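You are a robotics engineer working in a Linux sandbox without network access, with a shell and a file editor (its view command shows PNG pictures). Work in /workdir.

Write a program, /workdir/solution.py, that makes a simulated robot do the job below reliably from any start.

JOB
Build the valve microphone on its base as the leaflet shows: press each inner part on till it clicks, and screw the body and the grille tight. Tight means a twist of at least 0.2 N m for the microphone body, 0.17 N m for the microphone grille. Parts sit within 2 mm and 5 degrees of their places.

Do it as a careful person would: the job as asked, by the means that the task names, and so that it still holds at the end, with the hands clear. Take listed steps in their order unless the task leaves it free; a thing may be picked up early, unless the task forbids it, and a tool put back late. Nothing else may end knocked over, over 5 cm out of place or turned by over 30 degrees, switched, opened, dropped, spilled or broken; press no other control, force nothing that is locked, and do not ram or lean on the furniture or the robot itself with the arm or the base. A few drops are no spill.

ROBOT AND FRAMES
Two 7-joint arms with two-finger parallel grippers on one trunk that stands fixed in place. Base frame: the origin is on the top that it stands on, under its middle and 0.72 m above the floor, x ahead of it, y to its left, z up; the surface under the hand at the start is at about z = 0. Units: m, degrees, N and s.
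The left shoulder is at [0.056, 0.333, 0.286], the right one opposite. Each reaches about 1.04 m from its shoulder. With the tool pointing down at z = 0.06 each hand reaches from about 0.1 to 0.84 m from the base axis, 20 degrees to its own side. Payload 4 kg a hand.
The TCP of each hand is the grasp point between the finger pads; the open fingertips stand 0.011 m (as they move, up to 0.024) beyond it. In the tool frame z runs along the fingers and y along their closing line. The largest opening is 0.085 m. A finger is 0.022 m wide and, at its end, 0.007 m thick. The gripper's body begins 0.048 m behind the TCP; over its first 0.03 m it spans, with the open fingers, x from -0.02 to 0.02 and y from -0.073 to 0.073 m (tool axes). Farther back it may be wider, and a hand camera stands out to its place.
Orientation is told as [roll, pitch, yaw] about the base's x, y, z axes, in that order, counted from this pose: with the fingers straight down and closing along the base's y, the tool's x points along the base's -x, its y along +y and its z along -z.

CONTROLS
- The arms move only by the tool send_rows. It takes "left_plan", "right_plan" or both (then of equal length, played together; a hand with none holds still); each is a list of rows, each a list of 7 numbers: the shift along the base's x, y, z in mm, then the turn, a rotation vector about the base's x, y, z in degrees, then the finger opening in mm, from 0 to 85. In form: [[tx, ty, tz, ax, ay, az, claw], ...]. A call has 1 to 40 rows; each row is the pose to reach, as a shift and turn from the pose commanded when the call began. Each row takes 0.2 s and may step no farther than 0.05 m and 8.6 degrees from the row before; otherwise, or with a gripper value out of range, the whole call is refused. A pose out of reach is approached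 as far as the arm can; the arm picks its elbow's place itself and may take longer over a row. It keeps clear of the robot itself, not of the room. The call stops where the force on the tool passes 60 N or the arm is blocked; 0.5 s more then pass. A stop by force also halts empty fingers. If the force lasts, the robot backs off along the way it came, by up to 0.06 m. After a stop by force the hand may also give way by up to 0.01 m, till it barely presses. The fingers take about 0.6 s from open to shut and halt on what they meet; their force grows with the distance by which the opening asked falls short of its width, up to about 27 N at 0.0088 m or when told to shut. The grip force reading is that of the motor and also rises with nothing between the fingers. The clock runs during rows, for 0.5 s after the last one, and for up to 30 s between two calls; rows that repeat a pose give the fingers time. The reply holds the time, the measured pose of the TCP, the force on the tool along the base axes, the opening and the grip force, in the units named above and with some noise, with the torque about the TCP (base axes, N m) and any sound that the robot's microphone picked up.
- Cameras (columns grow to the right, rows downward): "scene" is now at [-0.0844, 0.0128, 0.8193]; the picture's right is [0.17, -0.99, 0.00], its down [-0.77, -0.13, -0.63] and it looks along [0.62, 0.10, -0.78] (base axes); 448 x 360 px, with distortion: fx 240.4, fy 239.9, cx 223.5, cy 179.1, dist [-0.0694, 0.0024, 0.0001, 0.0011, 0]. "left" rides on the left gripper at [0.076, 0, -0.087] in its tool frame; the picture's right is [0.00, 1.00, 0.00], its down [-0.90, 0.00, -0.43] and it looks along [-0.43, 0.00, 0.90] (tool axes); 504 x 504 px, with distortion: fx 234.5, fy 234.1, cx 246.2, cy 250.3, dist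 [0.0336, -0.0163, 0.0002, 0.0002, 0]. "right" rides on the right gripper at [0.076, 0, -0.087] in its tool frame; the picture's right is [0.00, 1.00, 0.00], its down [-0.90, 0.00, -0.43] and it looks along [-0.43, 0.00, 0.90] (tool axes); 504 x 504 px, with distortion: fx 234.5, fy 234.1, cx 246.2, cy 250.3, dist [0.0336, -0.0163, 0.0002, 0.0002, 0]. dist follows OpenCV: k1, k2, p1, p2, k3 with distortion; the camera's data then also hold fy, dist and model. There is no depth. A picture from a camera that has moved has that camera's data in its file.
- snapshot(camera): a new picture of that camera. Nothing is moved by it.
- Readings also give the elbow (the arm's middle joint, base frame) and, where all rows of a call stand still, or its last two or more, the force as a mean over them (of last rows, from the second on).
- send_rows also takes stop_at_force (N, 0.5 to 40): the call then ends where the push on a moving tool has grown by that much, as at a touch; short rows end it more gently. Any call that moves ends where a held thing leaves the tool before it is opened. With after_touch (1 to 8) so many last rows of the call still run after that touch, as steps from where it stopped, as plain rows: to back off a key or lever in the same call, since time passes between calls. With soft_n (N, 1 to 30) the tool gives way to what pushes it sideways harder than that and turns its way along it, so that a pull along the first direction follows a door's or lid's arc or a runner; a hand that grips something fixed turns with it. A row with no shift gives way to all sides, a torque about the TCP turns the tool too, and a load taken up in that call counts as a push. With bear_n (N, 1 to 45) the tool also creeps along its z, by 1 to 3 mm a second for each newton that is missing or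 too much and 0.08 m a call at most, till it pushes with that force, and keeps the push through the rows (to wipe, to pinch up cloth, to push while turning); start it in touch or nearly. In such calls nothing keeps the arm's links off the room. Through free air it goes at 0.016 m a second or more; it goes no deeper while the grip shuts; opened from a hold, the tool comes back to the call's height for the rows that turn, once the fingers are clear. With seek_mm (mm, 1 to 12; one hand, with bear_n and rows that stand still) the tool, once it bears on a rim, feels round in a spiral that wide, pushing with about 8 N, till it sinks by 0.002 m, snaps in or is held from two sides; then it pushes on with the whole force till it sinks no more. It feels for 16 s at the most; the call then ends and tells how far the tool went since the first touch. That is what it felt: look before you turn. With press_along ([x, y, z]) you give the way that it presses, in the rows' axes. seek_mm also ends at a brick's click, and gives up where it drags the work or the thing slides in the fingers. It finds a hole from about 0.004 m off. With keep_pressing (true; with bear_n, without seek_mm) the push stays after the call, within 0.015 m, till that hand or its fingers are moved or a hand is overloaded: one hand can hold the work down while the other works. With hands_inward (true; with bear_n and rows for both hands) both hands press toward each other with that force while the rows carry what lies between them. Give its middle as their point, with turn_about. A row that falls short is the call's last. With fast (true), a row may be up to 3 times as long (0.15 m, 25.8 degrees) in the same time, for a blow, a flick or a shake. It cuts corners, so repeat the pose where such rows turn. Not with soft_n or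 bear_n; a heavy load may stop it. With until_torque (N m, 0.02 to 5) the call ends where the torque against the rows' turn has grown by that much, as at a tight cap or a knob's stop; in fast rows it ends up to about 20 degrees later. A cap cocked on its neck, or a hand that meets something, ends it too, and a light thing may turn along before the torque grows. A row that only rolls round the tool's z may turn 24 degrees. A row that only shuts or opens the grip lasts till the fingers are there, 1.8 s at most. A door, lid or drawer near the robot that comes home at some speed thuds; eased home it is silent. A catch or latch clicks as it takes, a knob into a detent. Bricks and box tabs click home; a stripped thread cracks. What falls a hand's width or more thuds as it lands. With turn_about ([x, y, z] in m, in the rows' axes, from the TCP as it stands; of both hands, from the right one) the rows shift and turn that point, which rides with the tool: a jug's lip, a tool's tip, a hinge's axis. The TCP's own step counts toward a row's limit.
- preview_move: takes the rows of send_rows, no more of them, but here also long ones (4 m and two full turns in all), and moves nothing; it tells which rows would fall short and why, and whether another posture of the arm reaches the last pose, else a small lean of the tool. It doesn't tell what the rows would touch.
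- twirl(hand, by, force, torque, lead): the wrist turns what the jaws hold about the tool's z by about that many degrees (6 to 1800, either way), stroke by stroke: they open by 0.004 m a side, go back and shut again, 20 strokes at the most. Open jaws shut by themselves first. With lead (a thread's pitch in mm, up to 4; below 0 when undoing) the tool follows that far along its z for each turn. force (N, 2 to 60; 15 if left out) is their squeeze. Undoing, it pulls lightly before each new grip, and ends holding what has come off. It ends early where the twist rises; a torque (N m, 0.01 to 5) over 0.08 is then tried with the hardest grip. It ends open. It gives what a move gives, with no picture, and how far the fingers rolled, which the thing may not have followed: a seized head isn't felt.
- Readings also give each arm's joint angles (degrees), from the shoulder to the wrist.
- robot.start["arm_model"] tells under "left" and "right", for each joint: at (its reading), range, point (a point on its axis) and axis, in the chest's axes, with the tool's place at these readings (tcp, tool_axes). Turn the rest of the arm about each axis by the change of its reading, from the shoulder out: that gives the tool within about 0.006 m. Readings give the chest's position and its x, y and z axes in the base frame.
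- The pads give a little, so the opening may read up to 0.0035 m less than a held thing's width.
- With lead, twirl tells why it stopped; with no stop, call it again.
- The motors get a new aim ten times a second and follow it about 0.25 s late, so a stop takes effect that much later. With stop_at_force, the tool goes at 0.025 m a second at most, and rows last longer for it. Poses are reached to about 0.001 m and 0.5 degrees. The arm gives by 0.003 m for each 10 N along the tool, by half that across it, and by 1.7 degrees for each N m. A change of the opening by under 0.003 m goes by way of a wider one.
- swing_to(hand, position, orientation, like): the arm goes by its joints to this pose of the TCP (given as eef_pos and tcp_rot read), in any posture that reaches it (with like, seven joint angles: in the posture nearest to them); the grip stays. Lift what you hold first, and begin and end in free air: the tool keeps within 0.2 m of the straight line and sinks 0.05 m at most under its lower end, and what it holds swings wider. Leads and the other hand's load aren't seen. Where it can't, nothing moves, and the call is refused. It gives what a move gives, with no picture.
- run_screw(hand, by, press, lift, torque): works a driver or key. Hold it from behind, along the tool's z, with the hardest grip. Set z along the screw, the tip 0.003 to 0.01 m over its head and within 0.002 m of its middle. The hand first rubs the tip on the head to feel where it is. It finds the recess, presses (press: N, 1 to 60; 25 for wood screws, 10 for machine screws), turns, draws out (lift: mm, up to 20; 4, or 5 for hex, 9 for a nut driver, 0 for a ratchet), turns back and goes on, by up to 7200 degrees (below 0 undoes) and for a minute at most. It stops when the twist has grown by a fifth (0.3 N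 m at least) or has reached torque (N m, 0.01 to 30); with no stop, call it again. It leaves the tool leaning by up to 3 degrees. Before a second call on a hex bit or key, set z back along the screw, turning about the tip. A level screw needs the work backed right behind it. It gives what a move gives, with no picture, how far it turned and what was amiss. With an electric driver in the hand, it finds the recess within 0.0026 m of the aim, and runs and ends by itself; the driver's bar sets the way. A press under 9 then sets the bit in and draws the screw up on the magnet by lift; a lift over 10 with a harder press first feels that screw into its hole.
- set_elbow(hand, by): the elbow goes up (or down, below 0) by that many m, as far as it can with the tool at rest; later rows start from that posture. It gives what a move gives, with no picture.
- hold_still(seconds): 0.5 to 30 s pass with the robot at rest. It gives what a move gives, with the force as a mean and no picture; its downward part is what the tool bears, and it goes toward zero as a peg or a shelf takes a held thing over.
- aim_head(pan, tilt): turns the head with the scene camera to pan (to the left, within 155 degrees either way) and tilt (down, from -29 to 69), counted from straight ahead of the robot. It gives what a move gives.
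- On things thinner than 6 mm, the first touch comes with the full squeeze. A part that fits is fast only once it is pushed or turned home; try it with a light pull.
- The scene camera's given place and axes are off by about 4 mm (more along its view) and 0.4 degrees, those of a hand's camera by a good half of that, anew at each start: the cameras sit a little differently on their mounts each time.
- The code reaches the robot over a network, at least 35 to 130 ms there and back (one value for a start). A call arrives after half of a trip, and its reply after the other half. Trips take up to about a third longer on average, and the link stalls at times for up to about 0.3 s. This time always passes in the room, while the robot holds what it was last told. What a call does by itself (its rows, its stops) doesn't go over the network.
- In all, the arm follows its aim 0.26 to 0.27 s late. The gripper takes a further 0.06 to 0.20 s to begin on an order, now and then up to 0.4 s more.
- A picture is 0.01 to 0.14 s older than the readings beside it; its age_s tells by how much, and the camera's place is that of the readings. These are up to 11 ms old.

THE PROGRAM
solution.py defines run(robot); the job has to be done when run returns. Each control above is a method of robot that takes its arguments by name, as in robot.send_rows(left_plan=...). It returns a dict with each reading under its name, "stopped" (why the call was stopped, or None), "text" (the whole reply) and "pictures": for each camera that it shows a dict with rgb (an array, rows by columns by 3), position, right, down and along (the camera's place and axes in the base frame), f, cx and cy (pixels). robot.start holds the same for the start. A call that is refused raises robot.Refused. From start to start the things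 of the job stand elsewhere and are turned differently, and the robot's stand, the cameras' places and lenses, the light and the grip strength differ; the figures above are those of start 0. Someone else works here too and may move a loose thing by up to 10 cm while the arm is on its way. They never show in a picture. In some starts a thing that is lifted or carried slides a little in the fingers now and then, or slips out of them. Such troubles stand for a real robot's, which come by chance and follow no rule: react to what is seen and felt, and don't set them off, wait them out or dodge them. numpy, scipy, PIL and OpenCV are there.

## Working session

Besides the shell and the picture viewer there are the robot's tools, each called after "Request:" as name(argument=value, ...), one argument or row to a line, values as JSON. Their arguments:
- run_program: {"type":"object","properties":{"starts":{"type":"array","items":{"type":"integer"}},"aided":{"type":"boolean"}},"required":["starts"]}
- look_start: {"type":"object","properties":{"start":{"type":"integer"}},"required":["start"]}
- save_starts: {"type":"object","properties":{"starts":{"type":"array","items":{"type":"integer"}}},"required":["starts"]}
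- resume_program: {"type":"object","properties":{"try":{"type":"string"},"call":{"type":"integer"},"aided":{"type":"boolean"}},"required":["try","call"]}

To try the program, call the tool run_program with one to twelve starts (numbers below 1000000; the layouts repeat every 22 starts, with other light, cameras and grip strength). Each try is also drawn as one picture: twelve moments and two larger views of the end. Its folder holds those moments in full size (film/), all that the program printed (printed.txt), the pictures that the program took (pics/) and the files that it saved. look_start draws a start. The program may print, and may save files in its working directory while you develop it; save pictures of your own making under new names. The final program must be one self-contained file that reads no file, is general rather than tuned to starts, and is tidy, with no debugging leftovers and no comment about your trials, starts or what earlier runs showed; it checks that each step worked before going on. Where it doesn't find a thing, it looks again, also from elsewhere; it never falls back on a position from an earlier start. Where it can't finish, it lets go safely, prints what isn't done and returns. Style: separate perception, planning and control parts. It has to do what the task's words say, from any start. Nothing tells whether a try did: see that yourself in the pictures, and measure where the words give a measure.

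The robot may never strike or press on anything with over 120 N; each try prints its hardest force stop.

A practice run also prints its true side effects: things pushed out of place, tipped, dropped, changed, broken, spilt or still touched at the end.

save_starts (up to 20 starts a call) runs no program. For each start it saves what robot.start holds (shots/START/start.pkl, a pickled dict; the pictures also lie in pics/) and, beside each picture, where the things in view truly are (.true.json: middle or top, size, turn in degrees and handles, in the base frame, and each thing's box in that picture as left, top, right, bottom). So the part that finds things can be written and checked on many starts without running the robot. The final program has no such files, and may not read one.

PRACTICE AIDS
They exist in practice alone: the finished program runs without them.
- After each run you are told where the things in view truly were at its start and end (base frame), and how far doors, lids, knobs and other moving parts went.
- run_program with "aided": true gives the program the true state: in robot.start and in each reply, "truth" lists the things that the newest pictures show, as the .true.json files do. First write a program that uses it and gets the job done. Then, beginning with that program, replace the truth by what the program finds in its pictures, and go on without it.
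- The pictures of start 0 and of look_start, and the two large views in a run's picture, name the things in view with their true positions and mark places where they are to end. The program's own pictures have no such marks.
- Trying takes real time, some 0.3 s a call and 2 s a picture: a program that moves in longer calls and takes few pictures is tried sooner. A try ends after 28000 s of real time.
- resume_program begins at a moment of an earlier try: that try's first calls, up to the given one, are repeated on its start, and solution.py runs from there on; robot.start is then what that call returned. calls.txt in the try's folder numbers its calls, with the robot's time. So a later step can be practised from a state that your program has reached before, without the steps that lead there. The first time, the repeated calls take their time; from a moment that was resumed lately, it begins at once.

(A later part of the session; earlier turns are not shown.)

```bash
cd /workdir && cat src/35_plan.py
```

```text
# =====================================================================================
# Planning: paths, views and grasps
# =====================================================================================

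JOINT_EFFORT = np.array([0.30, 0.28, 0.0, 0.20, 0.14, 0.16, 0.14]) / 5      # seconds a degree
TRAVEL_MARGIN = 0.025
APPROACH = 0.08         # the straight last stretch to a grasp
LIFT = 0.03             # the straight first stretch with a load, and the last one before setting it down
HOVER = 0.024           # a held part's height over the stack while the hand looks at the base


def effort(q0, q1):
    return length((q1 - q0) * JOINT_EFFORT)


def comfortable(side, tool):
    """Joint angles for tool pose(s), and whether they keep well away from the joints' limits."""
    q, ok = inverse(side, tool)
    return q, ok & (np.abs(q[..., 4]) < 80) & (np.abs(q[..., 6]) < 140) & (q[..., 3] > 14)


def cheapest_chain(nodes, way_is_free):
    """A chain of postures from nodes[0] to nodes[1], by A* that checks a way only when it needs it."""
    to_goal, parents = effort(nodes, nodes[1]), {}
    queue, checks = [(0.0, 0.0, 0, 0)], 0
    while queue and checks < 2500:
        _, cost, node, parent = heapq.heappop(queue)
        if node in parents:
            continue
        checks += 1
        if node and not way_is_free(nodes[parent], nodes[node]):
            continue
        parents[node] = parent
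        if node == 1:
            chain = [1]
            while chain[-1]:
                chain.append(parents[chain[-1]])
            return list(nodes[chain[::-1]])
        for i, total in enumerate(cost + 0.4 + effort(nodes[node], nodes)):
            if i not in parents:
                heapq.heappush(queue, (total + 1.5 * to_goal[i], total, i, node))
    return None


def top_hold(part):
    """The tool's pose in the frame of a part that it holds from above."""
    return Pose((part.grip_tip + finger_reach(part.grip_width)) * UP, TOOL_DOWN)


def laid_down(part, holds, tilt):
    """The part touching the table under its middle, tilted the way that makes the tool that holds it steeper."""
    R = turn(np.cross(holds.axis, -UP), tilt)
    bottom = -R[..., 2] * part.height / 2
    return Pose(bottom - lowest(part, Pose(bottom, R))[..., None] * UP, R)


@dataclass
class Grasp:
    side: str
    origin: Pose            # where the part is taken from
    hold: Pose              # the tool in the part's frame
    width: float
    opening: float
    cost: float
    tilt: float = 0.0       # the least tilt at which the part can be set down from this grasp
    spot: Pose = None       # where to set it down, if it can't be mounted from this grasp

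    @property
    def slanted(self):
        return self.hold.tilt < 175

    def clearing(self, part):
        """How far the tool has to be drawn back for the fingertips to be past the part."""
        return min(finger_reach(self.width) - load_balls(part, self.hold)[:, 2].min() + 0.004, APPROACH)


class Planner:
    def __init__(self, world, postures, seen_free):
        """postures() gives both arms' joint angles; seen_free(points) where pictures showed room."""
        self.world, self.postures, self.seen_free = world, postures, seen_free

    def travel_height(self, held=None):
        """The height above which nothing loose can be in the way, wherever it stands."""
        heights = [0.05] + [part.height for part in self.world.loose if part is not held]
        if held is not None or BASE in self.world.missing:
            heights.append(self.world.stack_top - 0.01)
        return max(heights) + 0.022

    def start_cost(self, side, q):
        """The effort to bring an arm to postures q, with that of parking the other one."""
        now = self.postures()
        return effort(now[side], q) + effort(now[OTHER[side]], PARK)

    # ---- paths

    def path(self, side, start, goal, balls, held=None):
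        """Postures from start to goal with free, straight ways between them; None if there are none."""
        obstacles = Obstacles(self.world, side, without=(held,))
        ends = np.array([start, goal])
        end_tools = forward(side, ends)[2]
        end_gaps, end_lows = obstacles.clearance(side, ends, balls)
        height = self.travel_height(held)

        def free(q, margin):
            gap, low = obstacles.clearance(side, q, balls)
            away = forward(side, q)[2].p[:, None] - end_tools.p
            need_gap = np.min(end_gaps - 0.004 + 0.2 * length(away), axis=1)
            need_low = np.min(end_lows - 0.004 + 0.7 * length(away[..., :2]), axis=1)
            return (gap >= np.minimum(need_gap, margin)) & (low >= np.minimum(need_low, height))

        def way_is_free(a, b, margin):
            return free(np.linspace(a, b, 6 + int(effort(a, b) * 12)), margin).all()

        if way_is_free(start, goal, TRAVEL_MARGIN):
            return [start, goal]
        vias = self._vias(side, ends, end_tools)
        for margin in (TRAVEL_MARGIN, TRAVEL_MARGIN / 2):
            nodes = np.concatenate([ends, vias[free(vias, margin)]])
            chain = cheapest_chain(nodes, lambda a, b: way_is_free(a, b, margin))
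            if chain is not None:
                return chain
        return None

    @staticmethod
    def _vias(side, ends, end_tools):
        """Postures to pass through: all over the table, and over, behind and around both ends."""
        azimuth, radius, z = grid(range(-120, 121, 15), (0.3, 0.44, 0.58, 0.72), (0.2, 0.29, 0.38, 0.46))
        points = SHOULDER[side] * [1, 1, 0] + radius[:, None] * heading(azimuth) + z[:, None] * UP
        spread, ok = inverse(side, leaning_tool(side, points, np.interp(radius, (0.5, 0.72), (0, 30))))
        spread[:, 6] = ends[:, 6].mean()
        vias = [spread[ok]]
        up, back = grid((0.0, 0.04, 0.08, 0.14, 0.22), (0.0, 0.05, 0.12))
        scatter = np.random.default_rng(0).normal(0.0, [20, 8, 0, 8, 12, 20, 55], (70, 7))
        for tool in (end_tools[0], end_tools[1]):
            near = tool.p + up[:, None] * UP - back[:, None] * tool.axis
            q, ok = inverse(side, Pose(near, np.repeat(tool.R[None], len(near), axis=0)))
            vias.append(q[ok][1:])
            if ok.any():
                around = q[ok][np.arange(len(scatter)) % ok.sum()] + scatter
                vias.append(around[comfortable(side, forward(side, around)[2])[1]])
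        return np.concatenate(vias)

    # ---- views

    def views(self, point, size, sides=SIDES, target=None, seen_from=(), slant=42.0, distance=0.21,
              roll=None, outward=None):
        """(side, posture) from which a hand camera sees a ball of some size, the best ones first.

        The line of sight is to have this slant and length, and to differ from the directions seen_from.
        The hand's roll and the camera's bearing from the point (outward) may be wished for, too.
        """
        leans, rolls, right, down, distances = grid(
            (-25, 0, 20, 40, 60), (-130, -85, -40, 0, 40, 85, 130), (-0.55, 0.0, 0.55),
            (-0.55, -0.3, -0.1), (0.21, 0.25, 0.30, 0.38, 0.46))
        rays = unit(np.stack([right, down, np.ones_like(down)], axis=-1)) @ CAMERA_AXES.T
        in_frame = np.arctan(np.maximum(np.abs(right), np.abs(down))) + np.arcsin(size / distances) < 0.74
        choices = []
        for side in sides:
            R = leaning_tool(side, point, leans).R @ turn_z(rolls)
            sight = -(R @ rays[..., None])[..., 0]
            eye = point + distances[:, None] * sight
            q, ok = comfortable(side, Pose(eye - R @ CAMERA_AT, R))
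            cost = (0.25 * self.start_cost(side, q) + 14 * np.abs(distances - distance) + np.abs(q[:, 4]) / 60
                    + 0.6 * np.hypot(right, down + 0.25) + np.abs(angle_between(sight, UP) - slant) / 12)
            if roll is not None:
                cost += np.abs(rolls - roll) / 12
            if outward is not None:
                cost += np.abs(wrap(bearing(sight) - outward)) / 15
            for direction in seen_from:
                cost += np.maximum(50 - angle_between(sight, direction), 0) / 6
            choices += [(cost[i], side, q[i], eye[i]) for i in np.flatnonzero(ok & in_frame)]
        choices.sort(key=lambda choice: choice[0])
        everything = {side: Obstacles(self.world, side) for side in sides}
        others = {side: Obstacles(self.world, side, without=(target,)) for side in sides}
        balls = hand_balls(WIDE_OPEN)
        for width in (min(size, 0.03), 0.003):
            for _, side, q, eye in choices[:1200]:
                if others[side].in_sight(eye, point, width):
                    gap, low = everything[side].clearance(side, q[None], balls)
                    if gap[0] > 0.03 and low[0] > self.travel_height():
                        yield side, q

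    # ---- grasps

    def seat(self, side, part, hold):
        """The part's pose on the base that suits this arm and hold best, and its cost; None if none does."""
        base = self.world.places[BASE].p
        obstacles = Obstacles(self.world, side, without=(BASE, part))
        balls = hand_balls(min(part.grip_width + 0.016, WIDE_OPEN))
        heights = np.linspace(part.seat, self.world.stack_top + HOVER + 0.02, 3)
        z, sweep = grid(heights, range(-60, 61, 20) if part.torque else 0)
        facing = not part.round and self.world.front is not None
        best, best_cost = None, np.inf
        for step in range(0, 360, 15):
            yaw = float(self.world.front - 90 + step if facing else step)
            q, ok = inverse(side, Pose(base + z[:, None] * UP, turn_z(yaw + sweep)) @ hold)
            if ok.all() and q[:, 3].min() > 14 and np.abs(q[:, 4]).max() < 80:
                gap = obstacles.clearance(side, q, balls)[0].min()
                cost = (np.abs(q[:, 6]).max() / 90 + np.abs(q[:, 4]).max() / 55 + 100 * max(0.035 - gap, 0.0)
                        + 15 * (facing and step % 180 != 0))
                if gap > -0.004 and cost < best_cost:
                    best, best_cost = Pose(base + part.seat * UP, turn_z(yaw)), cost
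        return best, best_cost

    def grasp(self, part, avoid=()):
        """The best grasp of a loose part: one to mount it from, else one to stand it up or tip it over."""
        pose = self.world.places[part]
        builders = [side for side in SIDES if self.seat(side, part, top_hold(part))[0] is not None]
        if not part.steady:
            grasp = self._grasp_to_mount(part, builders, self._holds_from_aside(part, pose, 0.0, part.seat), avoid)
            if grasp is not None:
                return grasp
        elif pose.tilt < 4:
            grasp = next(self._grasps(part, builders, self._holds_from_above(part), avoid), None)
            if grasp is not None and grasp.cost < 12:
                return grasp
        spots = self.free_spots(part, builders)
        for tilt in (0.0, 55.0, 90.0) if pose.tilt > 45 else (0.0,):
            hopeless = set()
            for grasp in self._grasps(part, SIDES, self._holds_from_aside(part, pose, tilt), avoid):
                kind = (grasp.side, round(grasp.hold.p[2], 3), *np.round(grasp.hold.R[2], 2))
                if kind not in hopeless:
                    grasp.tilt = tilt
                    grasp.spot = next(self.standing_places(part, grasp, spots), None)
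                    if grasp.spot is not None:
                        return grasp
                    hopeless.add(kind)
        return None

    def _grasp_to_mount(self, part, sides, choices, avoid):
        """The grasp that is best for both taking the part and bringing it onto the base."""
        best, best_cost, seat_costs = None, np.inf, {}
        for grasp in self._grasps(part, sides, choices, avoid):
            if grasp.cost >= best_cost:
                break
            kind = (grasp.side, *np.round(grasp.hold.R.ravel(), 2))
            if kind not in seat_costs:
                seat_costs[kind] = self.seat(grasp.side, part, grasp.hold)[1] + 4 * grasp.slanted
            if grasp.cost + seat_costs[kind] < best_cost:
                best, best_cost = grasp, grasp.cost + seat_costs[kind]
        return best

    @staticmethod
    def _holds_from_above(part):
        """Holds along the part's axis, their widths and their costs."""
        yaws = np.array(part.sections[0].yaws, float)
        holds = Pose(np.zeros(3), turn_z(yaws)) @ top_hold(part)
        return holds, np.full(len(yaws), part.grip_width), np.zeros(len(yaws))

    @classmethod
    def _holds_from_aside(cls, part, pose, tilt, support=0.0):
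        """Holds from which the part can be set on a support at this tilt, their widths and their costs.

        Each one puts a point of the pads (across, depth) on the part's axis at some height.
        """
        up = pose.R[2]
        level = bearing(up) if part.round else 0.0
        holds, widths, costs = cls._holds_from_above(part)
        found = [(holds.p, holds.R, widths, costs)] if pose.tilt < 90 and not tilt else []
        for section in part.sections:
            span = section.high - section.low
            heights = section.low + span * np.array([0.15, 0.35, 0.5, 0.65, 0.85] if span > 0.005 else [0.5])
            sign, lean, height, across, depth = grid((1, -1), (0, 15, 30, 45, 60, 70, 90), heights,
                                                     (-0.006, 0.0, 0.006), (0.003, 0.0045, 0.008, 0.013, 0.02))
            R, reach = turn_y(sign * (lean + tilt)) @ TOOL_DOWN, finger_reach(section.width)
            holds = Pose(height[:, None] * UP - (reach - depth)[:, None] * R[..., 2] - across[:, None] * R[..., 0], R)
            line = np.linspace(section.low, section.high, 40)
            x, _, z = np.moveaxis(holds.inverse().to_world(line[:, None] * UP), -1, 0)
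            on_pad = (np.abs(x) < 0.0095) & (z < reach - 0.0015) & (z > reach - 0.035)
            contact = span * on_pad.mean(axis=1)
            middle = (on_pad @ line) / np.maximum(on_pad.sum(axis=1), 1)
            pad = np.stack(grid((-0.011, 0.011), 0.0, (reach, reach - 0.035)), axis=-1)
            clear = support + hand_height(laid_down(part, holds, tilt) @ holds, section.width)
            cost = (1.0 + (lean / 45) ** 2 + 2.5 * np.maximum(1 - contact / 0.018, 0) + 40 * np.abs(across)
                    + 30 * np.abs(middle - part.height / 2) + 300 * np.maximum(0.004 - clear, 0) + 3 * (depth < 0.004))
            good = ((contact >= min(0.004, 0.9 * span)) & (clear >= 0.002) & (lean + tilt < 165)
                    & (holds.to_world(pad)[..., 2].min(axis=1) >= section.floor))
            yaw, index = grid(level + np.array(section.yaws), np.flatnonzero(good))
            index = index.astype(int)
            holds = Pose(np.zeros(3), turn_z(yaw)) @ holds[index]
            clear = hand_height(pose @ holds, section.width)
            cost = cost[index] + 12 * np.abs(holds.R[..., 1] @ up) + 300 * np.maximum(0.004 - clear, 0)
            keep = clear > 0.002
            found.append((holds.p[keep], holds.R[keep], np.full(keep.sum(), section.width), cost[keep]))
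        p, R, widths, costs = (np.concatenate(column) for column in zip(*found))
        return Pose(p, R), widths, costs

    def _grasps(self, part, sides, choices, avoid):
        """Those of the choices (holds, widths, costs) that an arm can take, the best ones first."""
        holds, widths, costs = choices
        tools = self.world.places[part] @ holds
        queue, postures = [], {}
        for side in sides:
            stations = [tools, tools.backed(0.03), tools.backed(APPROACH), tools.shifted(LIFT * UP)]
            q, ok = zip(*(comfortable(side, station) for station in stations))
            postures[side] = np.stack(q, axis=1)
            cost = (costs + 0.15 * self.start_cost(side, q[2]) + (q[0][:, 6] / 110) ** 2
                    + (q[0][:, 4] / 55) ** 2 + (angle_between(tools.axis, -UP) / 45) ** 2
                    + np.maximum(35 - q[0][:, 3], 0) / 15)
            for old_side, old_R in avoid:
                if old_side == side:
                    cost += 4 * (length(rotation_vector(tools.R @ old_R.T)) < 25)
            queue += [(cost[i], False, side, i, 0.0) for i in np.flatnonzero(np.all(ok, axis=0))]
        heapq.heapify(queue)
        while queue:
            cost, checked, side, i, opening = heapq.heappop(queue)
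            if checked:
                yield Grasp(side, self.world.places[part], holds[i], widths[i], opening, cost)
                continue
            for room, extra in ((0.024, 0.0), (0.012, 1.0)):
                opening = min(widths[i] + room, WIDE_OPEN)
                penalty = self._tightness(part, side, postures[side][i], tools[i], opening, widths[i])
                if penalty is not None:
                    heapq.heappush(queue, (cost + extra + penalty, True, side, i, opening))

    def _tightness(self, part, side, postures, tool, opening, width):
        """A cost for how narrowly the hand fits into a grasp; None if it does not fit."""
        balls = hand_balls(opening, width)
        gap, low = Obstacles(self.world, side, without=(part,)).clearance(side, postures, balls)
        points = tool.to_world(balls[:, :3])
        pads = balls[:, 3] < 0.01
        palm = part.gap(self.world.places[part], points[~pads]) - balls[~pads, 3]
        if gap.min() < 0.002 or low.min() < 0.0015 or palm.min() < -0.002:
            return None
        tips = tool.to_world(np.concatenate([hand_balls(w, width)[pads, :3] for w in (opening, width + 0.008)]))
        unseen = 1.0 - np.mean(self.seen_free(tips - 0.001 * UP))
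        return 150 * max(0.02 - gap.min(), 0.0) + 8 * unseen

    def free_spots(self, part, builders):
        """Bare places on the table from which a part can be taken from above, the nearest first."""
        x, y = grid(np.arange(0.0, 0.8, 0.03), np.arange(-0.66, 0.67, 0.03))
        spots = np.stack([x, y, np.zeros_like(x)], axis=-1)
        reach = np.array([length((spots - SHOULDER[side])[:, :2]) for side in builders]).reshape(-1, len(x))
        spots = spots[np.any((reach > 0.33) & (reach < 0.66), axis=0)]
        obstacles = Obstacles(self.world, SIDES[0], without=(part,))
        gap = np.min([obstacles.distance(spots + z * UP) for z in (0.01, 0.1, 0.2)], axis=0)
        around = np.concatenate([r * heading(np.arange(0.0, 360.0, 30.0)) for r in (0.01, 0.03, 0.05)])
        bare = self.seen_free(spots[:, None] + around + 0.002 * UP).mean(axis=1)
        cost = (length(spots - self.world.places[part].p) + 0.5 * length(spots - self.world.places[BASE].p)
                + 5 * np.maximum(0.11 - gap, 0.0) + 3 * (1 - bare))
        good = (gap > 0.05) & (bare > 0.9)
        return spots[good][np.argsort(cost[good])]

    def standing_places(self, part, grasp, spots):
        """Poses on the spots in which this grasp can set the part down."""
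        obstacles = Obstacles(self.world, grasp.side, without=(part,))
        balls = hand_balls(grasp.opening, grasp.width)
        turned = Pose(np.zeros(3), turn_z(np.arange(0.0, 360.0, 15.0))) @ laid_down(part, grasp.hold, grasp.tilt)
        for spot in spots[:150:2]:
            stands = turned.shifted(spot)
            tools = stands @ grasp.hold
            stations = [tools, tools.backed(0.03), tools.backed(APPROACH), tools.shifted(LIFT * UP)]
            q, ok = (np.stack(a, axis=1) for a in zip(*(comfortable(grasp.side, s) for s in stations)))
            strain = (q[:, 0, 6] / 110) ** 2 + (q[:, 0, 4] / 40) ** 2
            for i in sorted(np.flatnonzero(ok.all(axis=1) & (strain < 1.8)), key=strain.__getitem__)[:5]:
                gap, low = obstacles.clearance(grasp.side, q[i], balls)
                if low.min() < 0.0015:
                    return
                if gap.min() > TRAVEL_MARGIN:
                    yield stands[i]
                    break
```

```bash
cd /workdir && cat src/40_control.py
```

```text
# =====================================================================================
# Control: the arms
# =====================================================================================

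ROW_SHIFT, ROW_TURN = 0.04, 7.0     # the longest row in free air
SQUEEZE = 0.010                     # the opening asked falls short of a part's width by this


class Mishap(Exception):
    """A step did not go as planned. It may be tried again."""


class Refused(Mishap):
    """The robot has refused a call."""


class NoWay(Mishap):
    """An arm can't get to where it was to go."""


class Dropped(Mishap):
    """A part has left the fingers."""

    def __init__(self, part, place):
        super().__init__(f"the {part.name} slipped out of the fingers")
        self.place = place


class Hopeless(Exception):
    """The job can't be finished."""


class Rig:
    """The robot, its latest readings and all that it has heard."""

    def __init__(self, robot):
        self.robot, self.readings, self.sounds = robot, robot.start, []

    def call(self, control, **arguments):
        try:
            reply = getattr(self.robot, control)(**arguments)
        except self.robot.Refused as refusal:
            raise Refused(f"{control} was refused: {refusal}") from None
        self.readings = reply
        self.sounds += [line for line in reply["text"].splitlines() if line.startswith("heard")]
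        return reply

    def picture(self, camera):
        return self.robot.snapshot(camera=camera)["pictures"][camera]

    def heard(self, sound, since):
        return any(sound in line for line in self.sounds[since:])


def straight(start, goal, step=ROW_SHIFT):
    """Poses, one a row, along the straight line from start to goal."""
    spin = rotation_vector(goal.R @ start.R.T)
    count = int(max(length(goal.p - start.p) / step, length(spin) / ROW_TURN)) + 1
    share = np.linspace(0.0, 1.0, count + 1)[1:, None]
    return Pose(start.p + share * (goal.p - start.p),
                Rotation.from_rotvec(share * spin, degrees=True).as_matrix() @ start.R)


def swings(side, start, end):
    """Postures that cut the way from one posture to another into stretches without a wide bow or a dip."""
    points = forward(side, np.linspace(start, end, 9))[2].p
    bow = length(points - np.linspace(points[0], points[-1], 9)).max()
    if bow < 0.14 and points[:, 2].min() > points[[0, -1], 2].min() - 0.03:
        return [end]
    return swings(side, start, (start + end) / 2) + swings(side, (start + end) / 2, end)


class Arm:
    def __init__(self, rig, side):
        self.rig, self.side = rig, side
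        self.claw = WIDE_OPEN       # the opening asked
        self.part = None            # what it holds, and how
        self.grasp = None

    def reading(self, name):
        return np.array(self.rig.readings[f"{self.side}_{name}"], float)

    @property
    def pose(self):
        turned = Rotation.from_euler("xyz", self.reading("tcp_rot"), degrees=True).as_matrix()
        return Pose(self.reading("eef_pos"), turned @ TOOL_DOWN)

    @property
    def opening(self):
        return float(self.reading("opening"))

    @property
    def posture(self):
        return inverse(self.side, self.pose)[0]

    @property
    def load_pose(self):
        return self.pose @ self.grasp.hold.inverse()

    def balls(self):
        hand = hand_balls(max(self.opening, self.claw))
        return hand if self.part is None else np.concatenate([hand, load_balls(self.part, self.grasp.hold)])

    # ---- moves

    def command(self, control, **arguments):
        """Calls one of the robot's controls; tells why it stopped, if it did."""
        stopped = self.rig.call(control, **arguments)["stopped"]
        if self.part is not None and self.opening < self.grasp.width - 0.006:
            part = self.part
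            self.release(self.grasp.opening)
            raise Dropped(part, self.pose.p * [1.0, 1.0, 0.0])
        return stopped

    def send(self, rows, **options):
        """Plays rows of shift (m) and turn."""
        plan = [[*map(float, row[:3] * 1000), *map(float, row[3:]), float(self.claw * 1000)] for row in rows]
        return self.command("send_rows", **{f"{self.side}_plan": plan}, **options)

    def stay(self, rows, **options):
        return self.send(np.zeros((rows, 6)), **options)

    def follow(self, poses, rest=1, **options):
        """Goes through the poses in as few calls as can be; tells why it stopped, if it did."""
        first = 0
        while first < len(poses.p):
            here, ahead = self.pose, poses[first:first + 40 - rest]
            rows = np.c_[ahead.p - here.p, rotation_vector(ahead.R @ here.R.T)]
            rows = rows[:np.argmax(np.r_[length(rows[:, 3:]), 180.0] > 150.0)]
            if not len(rows) or length(rows[0, :3]) > 0.049 or length(rows[0, 3:]) > 8.5:
                return "the hand fell short of its way"
            first += len(rows)
            stopped = self.send(np.concatenate([rows] + [rows[-1:]] * rest), **options)
            if stopped:
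                return stopped
        return None

    def move_to(self, goal, step=ROW_SHIFT):
        self._require(self.follow(straight(self.pose, goal, step)))

    def _require(self, stopped):
        if stopped:
            raise Mishap(f"the {self.side} arm was stopped: {stopped}")

    def steered(self, goal, point):
        """A pose that puts a point of the tool's frame where the goal does, sparing small turns.

        The joints' play makes a small turn cost more accuracy than it gains.
        """
        R = self.pose.R
        if length(rotation_vector(goal.R @ R.T)) > 0.9:
            return goal
        return Pose(goal.p + (goal.R - R) @ point, R)

    def feel_to(self, goal, step=0.002, force=3.0, point=np.zeros(3)):
        """Goes to a pose slowly; True if it touched something. A touch counts when it repeats."""
        since = len(self.rig.sounds)
        for attempt in range(5):
            before = self.pose
            if not self.follow(straight(before, self.steered(goal, point), step), stop_at_force=force):
                return False
            progress = (self.pose.p - before.p) @ unit(goal.p - before.p)
            if self.rig.sounds[since:] or attempt and progress < 0.0007:
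                break
            step = min(step, 0.002)
        return True

    def travel(self, path):
        """Follows a path of postures: by the joints, which keeps the elbow up, or else by rows."""
        for start, end in zip(path, path[1:]):
            for posture in swings(self.side, start, end):
                if not self.swing(posture):
                    rows = np.linspace(self.posture, posture, 2 + int(np.abs(posture - self.posture).sum() / 2.5))
                    self._require(self.follow(forward(self.side, rows[1:])[2]))
        if self.part is None and abs(self.opening - self.claw) > 0.004:
            self.stay(3)

    def swing(self, posture):
        """Goes to a posture by the joints; False if the robot refuses to."""
        tool = forward(self.side, posture)[2]
        orientation = roll_pitch_yaw(tool.R @ TOOL_DOWN)
        try:
            self._require(self.command("swing_to", hand=self.side, position=tool.p.tolist(),
                                       orientation=orientation.tolist(), like=posture.tolist()))
        except Refused:
            return False
        return True

    # ---- the fingers

    def set_opening(self, width):
        self.claw = float(np.clip(width, 0.0, WIDE_OPEN))
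        self.stay(3)

    def grip(self, part, grasp):
        """Shuts the fingers; True if something as wide as the part is between them."""
        self.set_opening(grasp.width - SQUEEZE)
        if -0.004 < self.opening - grasp.width < 0.003:
            self.part, self.grasp = part, grasp
        return self.part is not None

    def release(self, width):
        self.part = None
        self.set_opening(width)
```

```bash
cd /workdir && cat src/50_job.py
```

```text
# =====================================================================================
# Control: the job
# =====================================================================================

HEAD_POSES = ((0, 59), (30, 52), (-30, 52), (0, 40), (70, 62), (-70, 62))       # pan, tilt
ATTEMPTS = 6
SEARCH_VIEWS = 40


class Job:
    def __init__(self, robot):
        self.rig, self.world = Rig(robot), World()
        self.arms = {side: Arm(self.rig, side) for side in SIDES}
        self.sight = Sight(self.world)
        self.planner = Planner(self.world, lambda: {side: arm.posture for side, arm in self.arms.items()},
                               self.sight.seen_free)
        self.failed_grasps = []     # (side, the tool's axes) that did not work on the present part

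    # ---- getting about

    def go(self, arm, posture):
        """Parks the other arm and brings this one to a posture."""
        other = self.arms[OTHER[arm.side]]
        if effort(other.posture, PARK) > 0.3:
            self.travel(other, PARK)
        self.travel(arm, posture)

    def travel(self, arm, posture):
        goal = forward(arm.side, posture)[2]
        for _ in range(3):
            path = self.planner.path(arm.side, arm.posture, posture, arm.balls(), arm.part)
            if path is None:
                raise NoWay(f"the {arm.side} arm has no free way")
            arm.travel(path)
            if length(arm.pose.p - goal.p) < 0.008 and length(rotation_vector(arm.pose.R @ goal.R.T)) < 3:
                return
        raise NoWay(f"the {arm.side} arm falls short of its goal")

    def clear_view(self):
        """Lifts both hands above the leaflet's height and swings them out to the sides."""
        for arm in self.arms.values():
            arm.move_to(arm.pose.shifted(max(0.40 - arm.pose.p[2], 0.0) * UP))
        for arm in self.arms.values():
            halfway = np.r_[(arm.posture[0] + PARK[0]) / 2, PARK[1:]]
            if not (arm.swing(PARK) or arm.swing(halfway) and arm.swing(PARK)):
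                raise NoWay(f"the {arm.side} arm can't swing aside")

    # ---- looking

    def view(self, arm):
        """A new view from a hand."""
        if arm.part is not None:
            self.world.places[arm.part] = arm.load_pose
        return self.sight.hand_view(self.rig.picture(arm.side), arm.side, arm.pose.p, arm.opening)

    def view_of(self, point, size, **wishes):
        """Takes a hand to where its camera sees a point; gives its view, or None if no hand gets there."""
        for side, posture in itertools.islice(self.planner.views(point, size, **wishes), 0, 25, 6):
            arm = self.arms[side]
            if arm.part is None:
                arm.claw = WIDE_OPEN
            try:
                self.go(arm, posture)
            except NoWay:
                continue
            return self.view(arm)
        return None

    def view_of_base(self, size=BASE.size, distance=0.28, **wishes):
        return self.view_of(self.world.places[BASE].p + BASE_PLATE * UP, size, target=BASE,
                            distance=distance, **wishes)

    def survey(self):
        """Finds the table, the leaflet and the base from the head, and calibrates the hands' cameras."""
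        self.clear_view()
        views = []
        for pan, tilt in HEAD_POSES:
            self.rig.call("aim_head", pan=pan, tilt=tilt)
            views.append(self.sight.head_view(self.rig.picture("scene")))
            if self.sight.read_room(views):
                break
        else:
            raise Mishap("the table with the leaflet and the base is not to be seen")
        for side in sorted(SIDES, key=lambda side: -length(SHOULDER[side] - self.world.places[BASE].p)):
            if not any(self.calibrate(side, slant) for slant in (18, 30, 8)):
                raise Mishap(f"the {side} camera could not be calibrated on the base")

    def calibrate(self, side, slant):
        views, places = [], []
        for roll in (-85, 0, 85):
            view = self.view_of_base(sides=(side,), slant=slant, roll=roll)
            if view is None or not self.sight.find_base(view):
                return False
            views.append(view)
            places.append(self.world.places[BASE])
        if not self.sight.calibrate(views, places):
            return False
        for view in views:
            self.sight.search(view)
        return True

    def find(self, wanted, slant=25):
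        """Looks over the table till these parts are found; False if no place is left to look at."""
        for _ in range(SEARCH_VIEWS):
            if not any(part in self.world.missing for part in wanted):
                break
            hint = max(self.sight.hints, key=lambda hint: hint.match.score, default=None)
            if hint is not None:
                point = hint.match.middle
                view = self.view_of(point, hint.match.part.size, seen_from=[hint.view.sight(point)],
                                    slant=35, distance=0.28)
            else:
                point = self.sight.least_searched()
                if point is None:
                    break
                view = self.view_of(point, 0.03, slant=slant, distance=0.42)
            if view is not None:
                self.sight.search(view)
            self.sight.refute(hint)
        return not any(part in self.world.missing for part in wanted)

    def insist_on(self, part):
        """Finds a part, going over the table a second time from other directions if need be."""
        if not self.find([part]):
            self.sight.search_anew()
            if not self.find([part], slant=50):
                raise Hopeless(f"the {part.name} is not to be found")

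    def examine(self, part):
        """Looks at a part from two sides, or three if it leans; False if it is not where it was."""
        views = []
        for slant in (42, 42, 20):
            middle = part.middle(self.world.places[part])
            view = self.view_of(middle, part.size, target=part, slant=slant,
                                seen_from=[view.sight(middle) for view in views])
            if view is None:
                raise Mishap(f"no hand can look at the {part.name}")
            views.append(view)
            if not self.sight.check(view) or len(views) > 1 and not self.sight.locate(part, views):
                return False
            if len(views) > 1 and self.world.places[part].tilt < 4:
                break
        return True

    def measure(self, part, arm):
        """Brings a part's place up to date from where the hand is; False if anything has gone."""
        view = self.view(arm)
        return self.sight.check(view) and self.sight.follow(part, view)

    def measure_base(self, view):
        """Brings the base's place up to date; False if that took more than this view."""
        if view is not None and self.sight.follow(BASE, view):
            return True
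        self.insist_on(BASE)
        return False

    def badge_seen_from(self, outward):
        view = self.view_of_base(0.035, 0.23, slant=60, outward=outward)
        return badge_bearing(view, self.world.places[BASE]) if self.measure_base(view) else None

    def find_front(self, part):
        """If the part has to face the base's front, looks round the base for its badge, and then straight at it."""
        if part.round or self.world.front is not None:
            return
        for outward in (180, 270, 90, 0, 225, 135, 315, 45):
            rough = self.badge_seen_from(outward)
            if rough is not None:
                fine = self.badge_seen_from(rough)
                self.world.front = rough if fine is None else fine
                return

    # ---- taking and setting down

    def take(self, part, grasp):
        """Grips a part and lifts it. False if a last look shows it elsewhere than planned."""
        arm, planned = self.arms[grasp.side], grasp.origin
        arm.claw = grasp.opening
        self.go(arm, inverse(arm.side, (planned @ grasp.hold).backed(APPROACH))[0])
        if not self.measure(part, arm) or length(self.world.places[part].p - planned.p) > 0.004:
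            return False
        pose = self.world.places[part]
        tool = pose @ grasp.hold
        clearing = grasp.clearing(part)
        arm.move_to(tool.backed(clearing + 0.008), 0.025)
        if not self.measure(part, arm) or length(self.world.places[part].p - pose.p) > 0.003:
            arm.move_to(tool.backed(APPROACH))
            return False
        for back in (clearing / 2, 0.0):
            if arm.feel_to(tool.backed(back), 0.004):
                arm.move_to(tool.backed(APPROACH))
                raise Mishap(f"the fingers met something on their way to the {part.name}")
        if not arm.grip(part, grasp):
            arm.release(grasp.opening)
            arm.move_to(tool.backed(APPROACH))
            raise Mishap(f"the fingers did not close on the {part.name}")
        miss = arm.pose.to_local(tool.p) * [1.0, 0.0, 1.0]
        grasp.hold = grasp.hold.shifted(-grasp.hold.R @ miss)
        arm.move_to(arm.pose.shifted(LIFT * UP), 0.012)
        return True

    def set_down(self, arm, stand):
        """Sets the held part on the table and draws the hand back. If it is tilted, it may topple."""
        part, grasp = arm.part, arm.grasp
        tool = stand @ grasp.hold
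        self.go(arm, inverse(arm.side, tool.shifted(LIFT * UP))[0])
        arm.move_to(tool.shifted(0.014 * UP))
        if not arm.feel_to(tool.shifted(-0.008 * UP), 0.0015, 2.0):
            arm.move_to(tool.shifted(LIFT * UP))
            raise Mishap(f"the {part.name} did not touch the table")
        arm.release(grasp.opening)
        self.world.places[part] = stand
        arm.move_to(arm.pose.backed(APPROACH), 0.02)
        if stand.tilt > 4:
            self.sight.lose(part, stand.p)

    def fetch(self, part):
        """Gives the arm that holds the part ready for mounting."""
        self.find_front(part)
        for _ in range(8):
            self.find(self.world.missing)
            self.insist_on(part)
            if not self.examine(part):
                continue
            grasp = self.planner.grasp(part, self.failed_grasps)
            if grasp is None:
                raise Mishap(f"no hand can take the {part.name}")
            self.failed_grasps.append((grasp.side, (grasp.origin @ grasp.hold).R))
            taken = self.take(part, grasp)
            self.failed_grasps.pop()
            if taken and grasp.spot is None:
                return self.arms[grasp.side]
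            if taken:
                self.set_down(self.arms[grasp.side], grasp.spot)
        raise Mishap(f"the {part.name} could not be taken ready for mounting")

    # ---- mounting

    def over_stack(self, arm, part, hold, height):
        """Brings a hold over the base, the part's bottom at this height; gives the tool's pose for height 0."""
        seat, _ = self.planner.seat(arm.side, part, hold)
        if seat is None:
            raise Mishap(f"the {arm.side} hand can't reach the base")
        tool = Pose(self.world.places[BASE].p, seat.R) @ hold
        self.go(arm, inverse(arm.side, tool.shifted(height * UP))[0])
        return tool

    def hover(self, arm):
        """Holds the part over the stack; gives the tool's pose for the part's bottom at height 0."""
        for _ in range(4):
            self.find_front(arm.part)
            if arm.grasp.slanted:       # a slanted hand does not see the base from over the stack
                if not self.measure_base(self.view_of_base(sides=(arm.side,), slant=18)):
                    continue
                return self.over_stack(arm, arm.part, arm.grasp.hold, self.world.stack_top + HOVER)
            before = self.world.places[BASE].p
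            tool = self.over_stack(arm, arm.part, arm.grasp.hold, self.world.stack_top + HOVER)
            if self.measure_base(self.view(arm)) and length(self.world.places[BASE].p - before) < 0.008:
                return tool.shifted(self.world.places[BASE].p - before)
        raise Mishap("the base is not where it was seen")

    def lower(self, arm, tool):
        """Lowers the held part along the base's axis till it touches."""
        part = arm.part
        bottom = arm.grasp.hold.inverse().p
        start, near = self.world.stack_top + HOVER, part.entry + 0.011
        heights = np.linspace(start, near, 2 + int((start - near) / 0.035))[1:]
        for height in (*heights, part.entry + 0.007, part.entry + 0.003, part.seat - 0.006):
            step = 0.005 if height >= near else 0.002
            if arm.feel_to(tool.shifted(height * UP), step, point=bottom):
                return

    def lift_off(self, arm):
        """Lifts the held part straight up till it is over the stack."""
        arm.move_to(arm.pose.shifted(max(self.world.stack_top + HOVER - arm.load_pose.p[2], 0.0) * UP), 0.01)

    def press(self, arm, tool):
        """Presses the held part on; True once it has clicked."""
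        since = len(self.rig.sounds)
        for spiral in (4, 7):
            self.lower(arm, tool)
            if not self.rig.heard("snap", since):
                arm.stay(6, bear_n=18, seek_mm=spiral, press_along=[0.0, 0.0, -1.0])
            if self.rig.heard("snap", since):
                return True
            self.lift_off(arm)
            tool = self.hover(arm)
        return False

    def screw(self, arm, tool):
        """Screws the held part on; True once it has taken its twist."""
        part = arm.part
        self.lower(arm, tool)
        arm.stay(3, bear_n=6)
        arm.part = None
        del self.world.places[part]
        for by in (180, 720, 720, 720, 720):
            reply = self.rig.call("twirl", hand=arm.side, by=by, force=20, torque=part.torque,
                                  lead=THREAD_PITCH * 1000)
            arm.claw = arm.opening
            if "rose to the torque" in reply["text"]:
                return True
            base = self.world.places[BASE]
            match = refine(BASE, base, [self.view(arm)], 0.002)
            if match.score > 0.55:
                self.world.places[BASE] = base = match.pose
            centred = Pose(base.p + arm.pose.p[2] * UP, frame_along(-UP, arm.pose.R[:, 1]))
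            if length(centred.p - arm.pose.p) > 0.0008:
                arm.move_to(arm.steered(centred, np.zeros(3)))
        return False

    def feel_top(self, arm, part):
        """The height of the stack's top, felt with the fingertips."""
        opening = 0.034 if part is BODY else 0.0
        over = Pose(self.world.places[BASE].p + (part.top + finger_reach(opening)) * UP,
                    frame_along(-UP, arm.pose.R[:, 1]))
        arm.set_opening(opening)
        arm.move_to(over.shifted(0.015 * UP))
        arm.feel_to(over.shifted(-0.005 * UP))
        height = arm.pose.p[2] - finger_reach(opening)
        arm.move_to(over.shifted(0.03 * UP))
        return height

    def mount(self, arm):
        """Presses or screws the held part on, lets go and checks that it sits at its height."""
        part, tool = arm.part, self.hover(arm)
        done = self.screw(arm, tool) if part.torque else self.press(arm, tool)
        if not done and not part.torque:
            raise Mishap(f"the {part.name} did not click")
        arm.release(arm.grasp.width + 0.016)
        self.world.places.pop(part, None)
        self.world.mounted.append(part)
        arm.move_to(arm.pose.shifted((part.top + 0.045 - arm.pose.p[2]) * UP), 0.02)
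        if arm.grasp.slanted:
            self.over_stack(arm, part, top_hold(part), part.top)
        excess = self.feel_top(arm, part) - part.top
        if not done or abs(excess) > 0.002:
            self.world.mounted.remove(part)
            raise Hopeless(f"the {part.name} is not home: its top is {excess * 1000:.1f} mm off")

    def put_away(self, arm):
        """Sets the part that an arm holds on a bare spot of the table, or else back where it was."""
        spots = self.planner.free_spots(arm.part, (arm.side,))
        stands = itertools.islice(self.planner.standing_places(arm.part, arm.grasp, spots), 0, 12, 3)
        for stand in (*stands, arm.grasp.origin):
            try:
                return self.set_down(arm, stand)
            except NoWay:
                continue
        raise Hopeless(f"there is no place to set the {arm.part.name} down")

    def install(self, part):
        self.failed_grasps = []
        for _ in range(ATTEMPTS):
            try:
                for arm in self.arms.values():
                    if arm.part is not None:
                        self.put_away(arm)
                return self.mount(self.fetch(part))
            except Mishap as mishap:
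                print(f"Trying again: {mishap}.")
                if isinstance(mishap, Dropped):
                    self.sight.lose(part, mishap.place)
        raise Hopeless(f"the {part.name} could not be mounted")

    def finish(self):
        """Sets down whatever is still held and takes the hands away."""
        for arm in self.arms.values():
            try:
                if arm.part is not None:
                    self.put_away(arm)
                self.travel(arm, PARK)
            except (Mishap, Hopeless) as trouble:
                print(f"While clearing up: {trouble}.")


def run(robot):
    cv2.setNumThreads(1)
    job = Job(robot)
    try:
        job.survey()
        for part in job.world.loose:
            job.install(part)
    except (Mishap, Hopeless) as trouble:
        print(f"Giving up: {trouble}.")
    job.finish()
    left = ", ".join(part.name for part in job.world.loose)
    print(f"Not mounted: {left}." if left else "The microphone is built.")
```

```bash
cd /workdir && cat tools/build.sh tools/sub.py dev/replay.py exp/harness.py exp/x_drop.py && cat dev/t37.py && ls runs | tail -30
```

```text
#!/bin/bash
# build.sh dev [extra] | final
cd /workdir
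if [ "$1" = final ]; then cat src/*.py > solution.py; else cat src/*.py exp/logproxy.py exp/harness.py $2 > solution.py; fi
python3 -c "import ast;ast.parse(open('solution.py').read())" && python3 -m pyflakes solution.py 2>/dev/null; wc -l solution.py
def sub(f,a,b,n=1):
    f='/workdir/src/'+f if '/' not in f else f
    s=open(f).read(); assert s.count(a)>=1,(f,a); assert n==0 or s.count(a)==1,('many',f,a); open(f,'w').write(s.replace(a,b))
def between(f,a,b,new):
    f='/workdir/src/'+f if '/' not in f else f
    s=open(f).read(); assert s.count(a)==1,(f,a); i=s.index(a); j=s.index(b,i) if b else len(s); open(f,'w').write(s[:i]+new+s[j:])
exec(open('/workdir/dev/lib.py').read())
def first_after(run,text):
    L=open(run+'/log.txt').read().split('\n'); i=[k for k,l in enumerate(L) if text in l][0]
    return int([l for l in L[i:] if l[:1].isdigit()][0].split()[0])+1
def setup(run,first,missing,mounted=()):
    S=shots(run); sight=Sight(World()); w=sight.world
    views=[]
    for s in S:
        if s['camera']=='scene':
            views.append(sight.head_view(pic(s)))
            if sight.read_room(views): break
    sight.mounts=run_mounts(run); T={**LAYOUTS[int(run.split('start')[1])%22],**[s for s in S if s['call']>=first][0]['all_truth']}
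    w.mounted=list(mounted); w.places[BASE]=standing(np.array(T[BASE.name]['centre'])*[1,1,0])
    for p in w.loose:
        if p not in missing and p.name in T: w.places[p]=true_pose(p,T[p.name])
    return sight,[s for s in S if s['call']>=first and s['camera']!='scene'],S[-1]['all_truth']
def hv(sight,s): return sight.hand_view(pic(s),s['camera'],np.array(s['readings'][s['camera']+'_eef_pos']),s['readings'][s['camera']+'_opening'])
def report(part,pose,T): t=T[part.name]; return 'err %s tilt %.0f/%d'%(np.round((part.middle(pose)-t['centre'])*1000,1),pose.tilt,t['tilt'])
ALL = (BASE,) + ORDER
def _short(part): return part.name.split()[-1]
def _instrument(job, robot):
    say = robot.say
    def err(part, pose):
        t = robot.T.get(part.name)
        if t is None: return 'p=%s tilt %.0f' % (np.round(part.middle(pose), 4).tolist(), pose.tilt)
        return 'err=%s tilt %.0f/%d' % (np.round((part.middle(pose) - t['centre']) * 1000, 1).tolist(), pose.tilt, t['tilt'])
    def wrap_(obj, name, before=None, after=None):
        f = getattr(obj, name)
        def g(*a, **k):
            if before: before(*a, **k)
            t0 = _time.process_time(); r = f(*a, **k)
            if after: after(r, _time.process_time() - t0, *a, **k)
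            return r
        setattr(obj, name, g)
    s, w = job.sight, job.world
    def tag(t): robot.tag = t
    wrap_(job, 'install', lambda part: say('======', part.name, robot.T.get(part.name)))
    wrap_(job, 'calibrate', lambda side, slant: tag('look microphone base'), lambda r, t, side, slant: say('calibrated', side, r, np.round(s.mounts[side].p * 1000, 1).tolist(), np.round(rotation_vector(s.mounts[side].R), 2).tolist(), err(BASE, w.places[BASE])))
    wrap_(job, 'find', lambda *a, **k: tag('search'))
    wrap_(job, 'examine', lambda part: tag('look ' + part.name))
    wrap_(job, 'measure', lambda part, arm: tag('pre ' + part.name))
    wrap_(job, 'hover', lambda arm: tag('base'))
    wrap_(job, 'badge_seen_from', lambda o: tag('badge'), lambda r, t, o: say('badge from', round(o), r, 'true', robot.T.get(BASE.name) and wrap(robot.T[BASE.name]['yaw'] - 90)))
    wrap_(job, 'survey', lambda: tag('scene'))
    wrap_(job, 'feel_top', None, lambda r, t, arm, part: say('TOP', _short(part), round((r - part.top) * 1000, 1)))
    wrap_(job, 'view', None, lambda r, t, arm: arm.part and say('held', _short(arm.part), err(arm.part, arm.load_pose)))
    wrap_(job.planner, 'grasp', None, lambda g, t, part, *a: say('grasp', g and (g.side, round(float(g.cost), 1), float(g.width), round(float(g.opening), 3), 'slant %.0f' % angle_between(g.hold.axis, -UP), g.spot and np.round(g.spot.p, 2).tolist(), g.tilt), '%.1fs' % t))
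    wrap_(s, '_settle', lambda part, m, v, good: say('settle', _short(part), good, np.round(m.scores, 2).tolist(), err(part, m.pose)))
    wrap_(s, 'lose', lambda part, p: say('LOSE', _short(part), robot.T.get(part.name)))
    wrap_(s, '_try_hint', None, lambda r, t, h, v: say('  hint', _short(h.match.part), round(h.match.score, 2), 'FOUND ' + err(h.match.part, w.places[h.match.part]) + ('?' if h.match.part in s.doubtful else '') if h.match.part in w.places else 'refuted ' + err(h.match.part, h.match.pose)))
    wrap_(s, 'search', None, lambda r, t, v: say('searched %.1fs' % t, 'missing', [_short(p) for p in w.missing], 'hints', [(_short(h.match.part), round(h.match.score, 2)) for h in s.hints], 'unsearched', int(s.unsearched.sum())))
_Job, _run = Job, run
def run(robot):
    global Job, print
    robot = Proxy(robot); import builtins
    def print(*a): robot.say('PRINT', *a); builtins.print(*a)
    def Job(r):
        job = _Job(r); _instrument(job, robot); _tweak(job); return job
    try: _run(robot)
    except BaseException as e:
        robot.say(_tb.format_exc()); builtins.print('CRASH', repr(e))
    robot.close()
def _tweak(job): pass
CAP = 3000
def _tweak(job):
    """Practice only: lets go of some parts in mid-carry, to exercise the recovery."""
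    rng = np.random.default_rng(int(job.rig.readings['pictures']['scene']['rgb'][::9, ::9].sum()))
    todo = set(rng.choice(8, 4, replace=False).tolist())
    for arm in job.arms.values():
        def travel(path, arm=arm, orig=arm.travel):
            if arm.part is None or ORDER.index(arm.part) not in todo: return orig(path)
            todo.remove(ORDER.index(arm.part))
            k = int(rng.integers(0, min(2, len(path) - 1))); d = path[k + 1] - path[k]; f = rng.uniform(0.25, 0.8)
            orig(list(path[:k + 1]) + [path[k] + f * d])
            part, claw = arm.part, arm.claw; arm.part = None; arm.claw = min(claw + 0.02, 0.085)
            job.rig.robot.say('TESTDROP', part.name, np.round(arm.pose.p, 3).tolist())
            g = min(0.2, 14 / np.abs(d).max())
            arm.follow(forward(arm.side, np.linspace(path[k] + f * d, path[k] + (f + g) * d, 6)[1:])[2])
            arm.part, arm.claw = part, claw
            arm.stay(4)
            raise Mishap('test drop failed')
        arm.travel = travel
exec(open('/workdir/dev/replay.py').read())
run='runs/021_start156'; sight,S,T=setup(run,0,[BODY]); w=sight.world; ims=[]
c=np.array(T[BODY.name]['centre']); pose=true_pose(BODY,T[BODY.name])
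for s in S:
    if not any(t['name']==BODY.name for t in s['truth']): continue
    v=hv(sight,s); d=length(v.sight(c))
    if d>0.65: continue
    hidden=v.camera.silhouette(sight._known_solids(v.side)); pl=likely_places(BODY,v,w.table,hidden)[:4]; pl2=likely_places(BODY,v,w.table,hidden&False)[:4]
    m=refine(BODY,pose,[v],0.002); g=match_upright(GRILLE,c,[v],0.01,(0,BOARD_TOP))
    print(s['call'],s['tag'],'d%.2f sl%.0f az%.0f'%(d,angle_between(v.sight(c),UP),bearing(v.sight(c))),'hid %.2f open %.2f'%(v.at(hidden,BODY.hull(pose)).mean(),v.at(v.open,BODY.hull(pose)).mean()),'score %.2f grille %.2f'%(m.score,g.score),'places',np.round(length((pl-c)[:,:2]),2),np.round(length((pl2-c)[:,:2]),2))
    if len(ims)<18: im=draw(v,undist(pic(s)),BODY,pose,200,1.8,tpl=False); cv2.putText(im,str(s['call']),(2,12),0,0.4,(0,255,255)); ims.append(im)
sheet(ims,'view/b156.png',6)
017_start111
017_start114
017_start95
017_start97
018_start115
018_start116
018_start118
018_start119
018_start120
018_start121
018_start123
018_start124
018_start126
018_start134
018_start135
019_start135
020_start138
020_start142
020_start144
020_start147
020_start150
020_start157
021_start154
021_start155
021_start156
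021_start158
021_start159
021_start162
021_start163
021_start165
```

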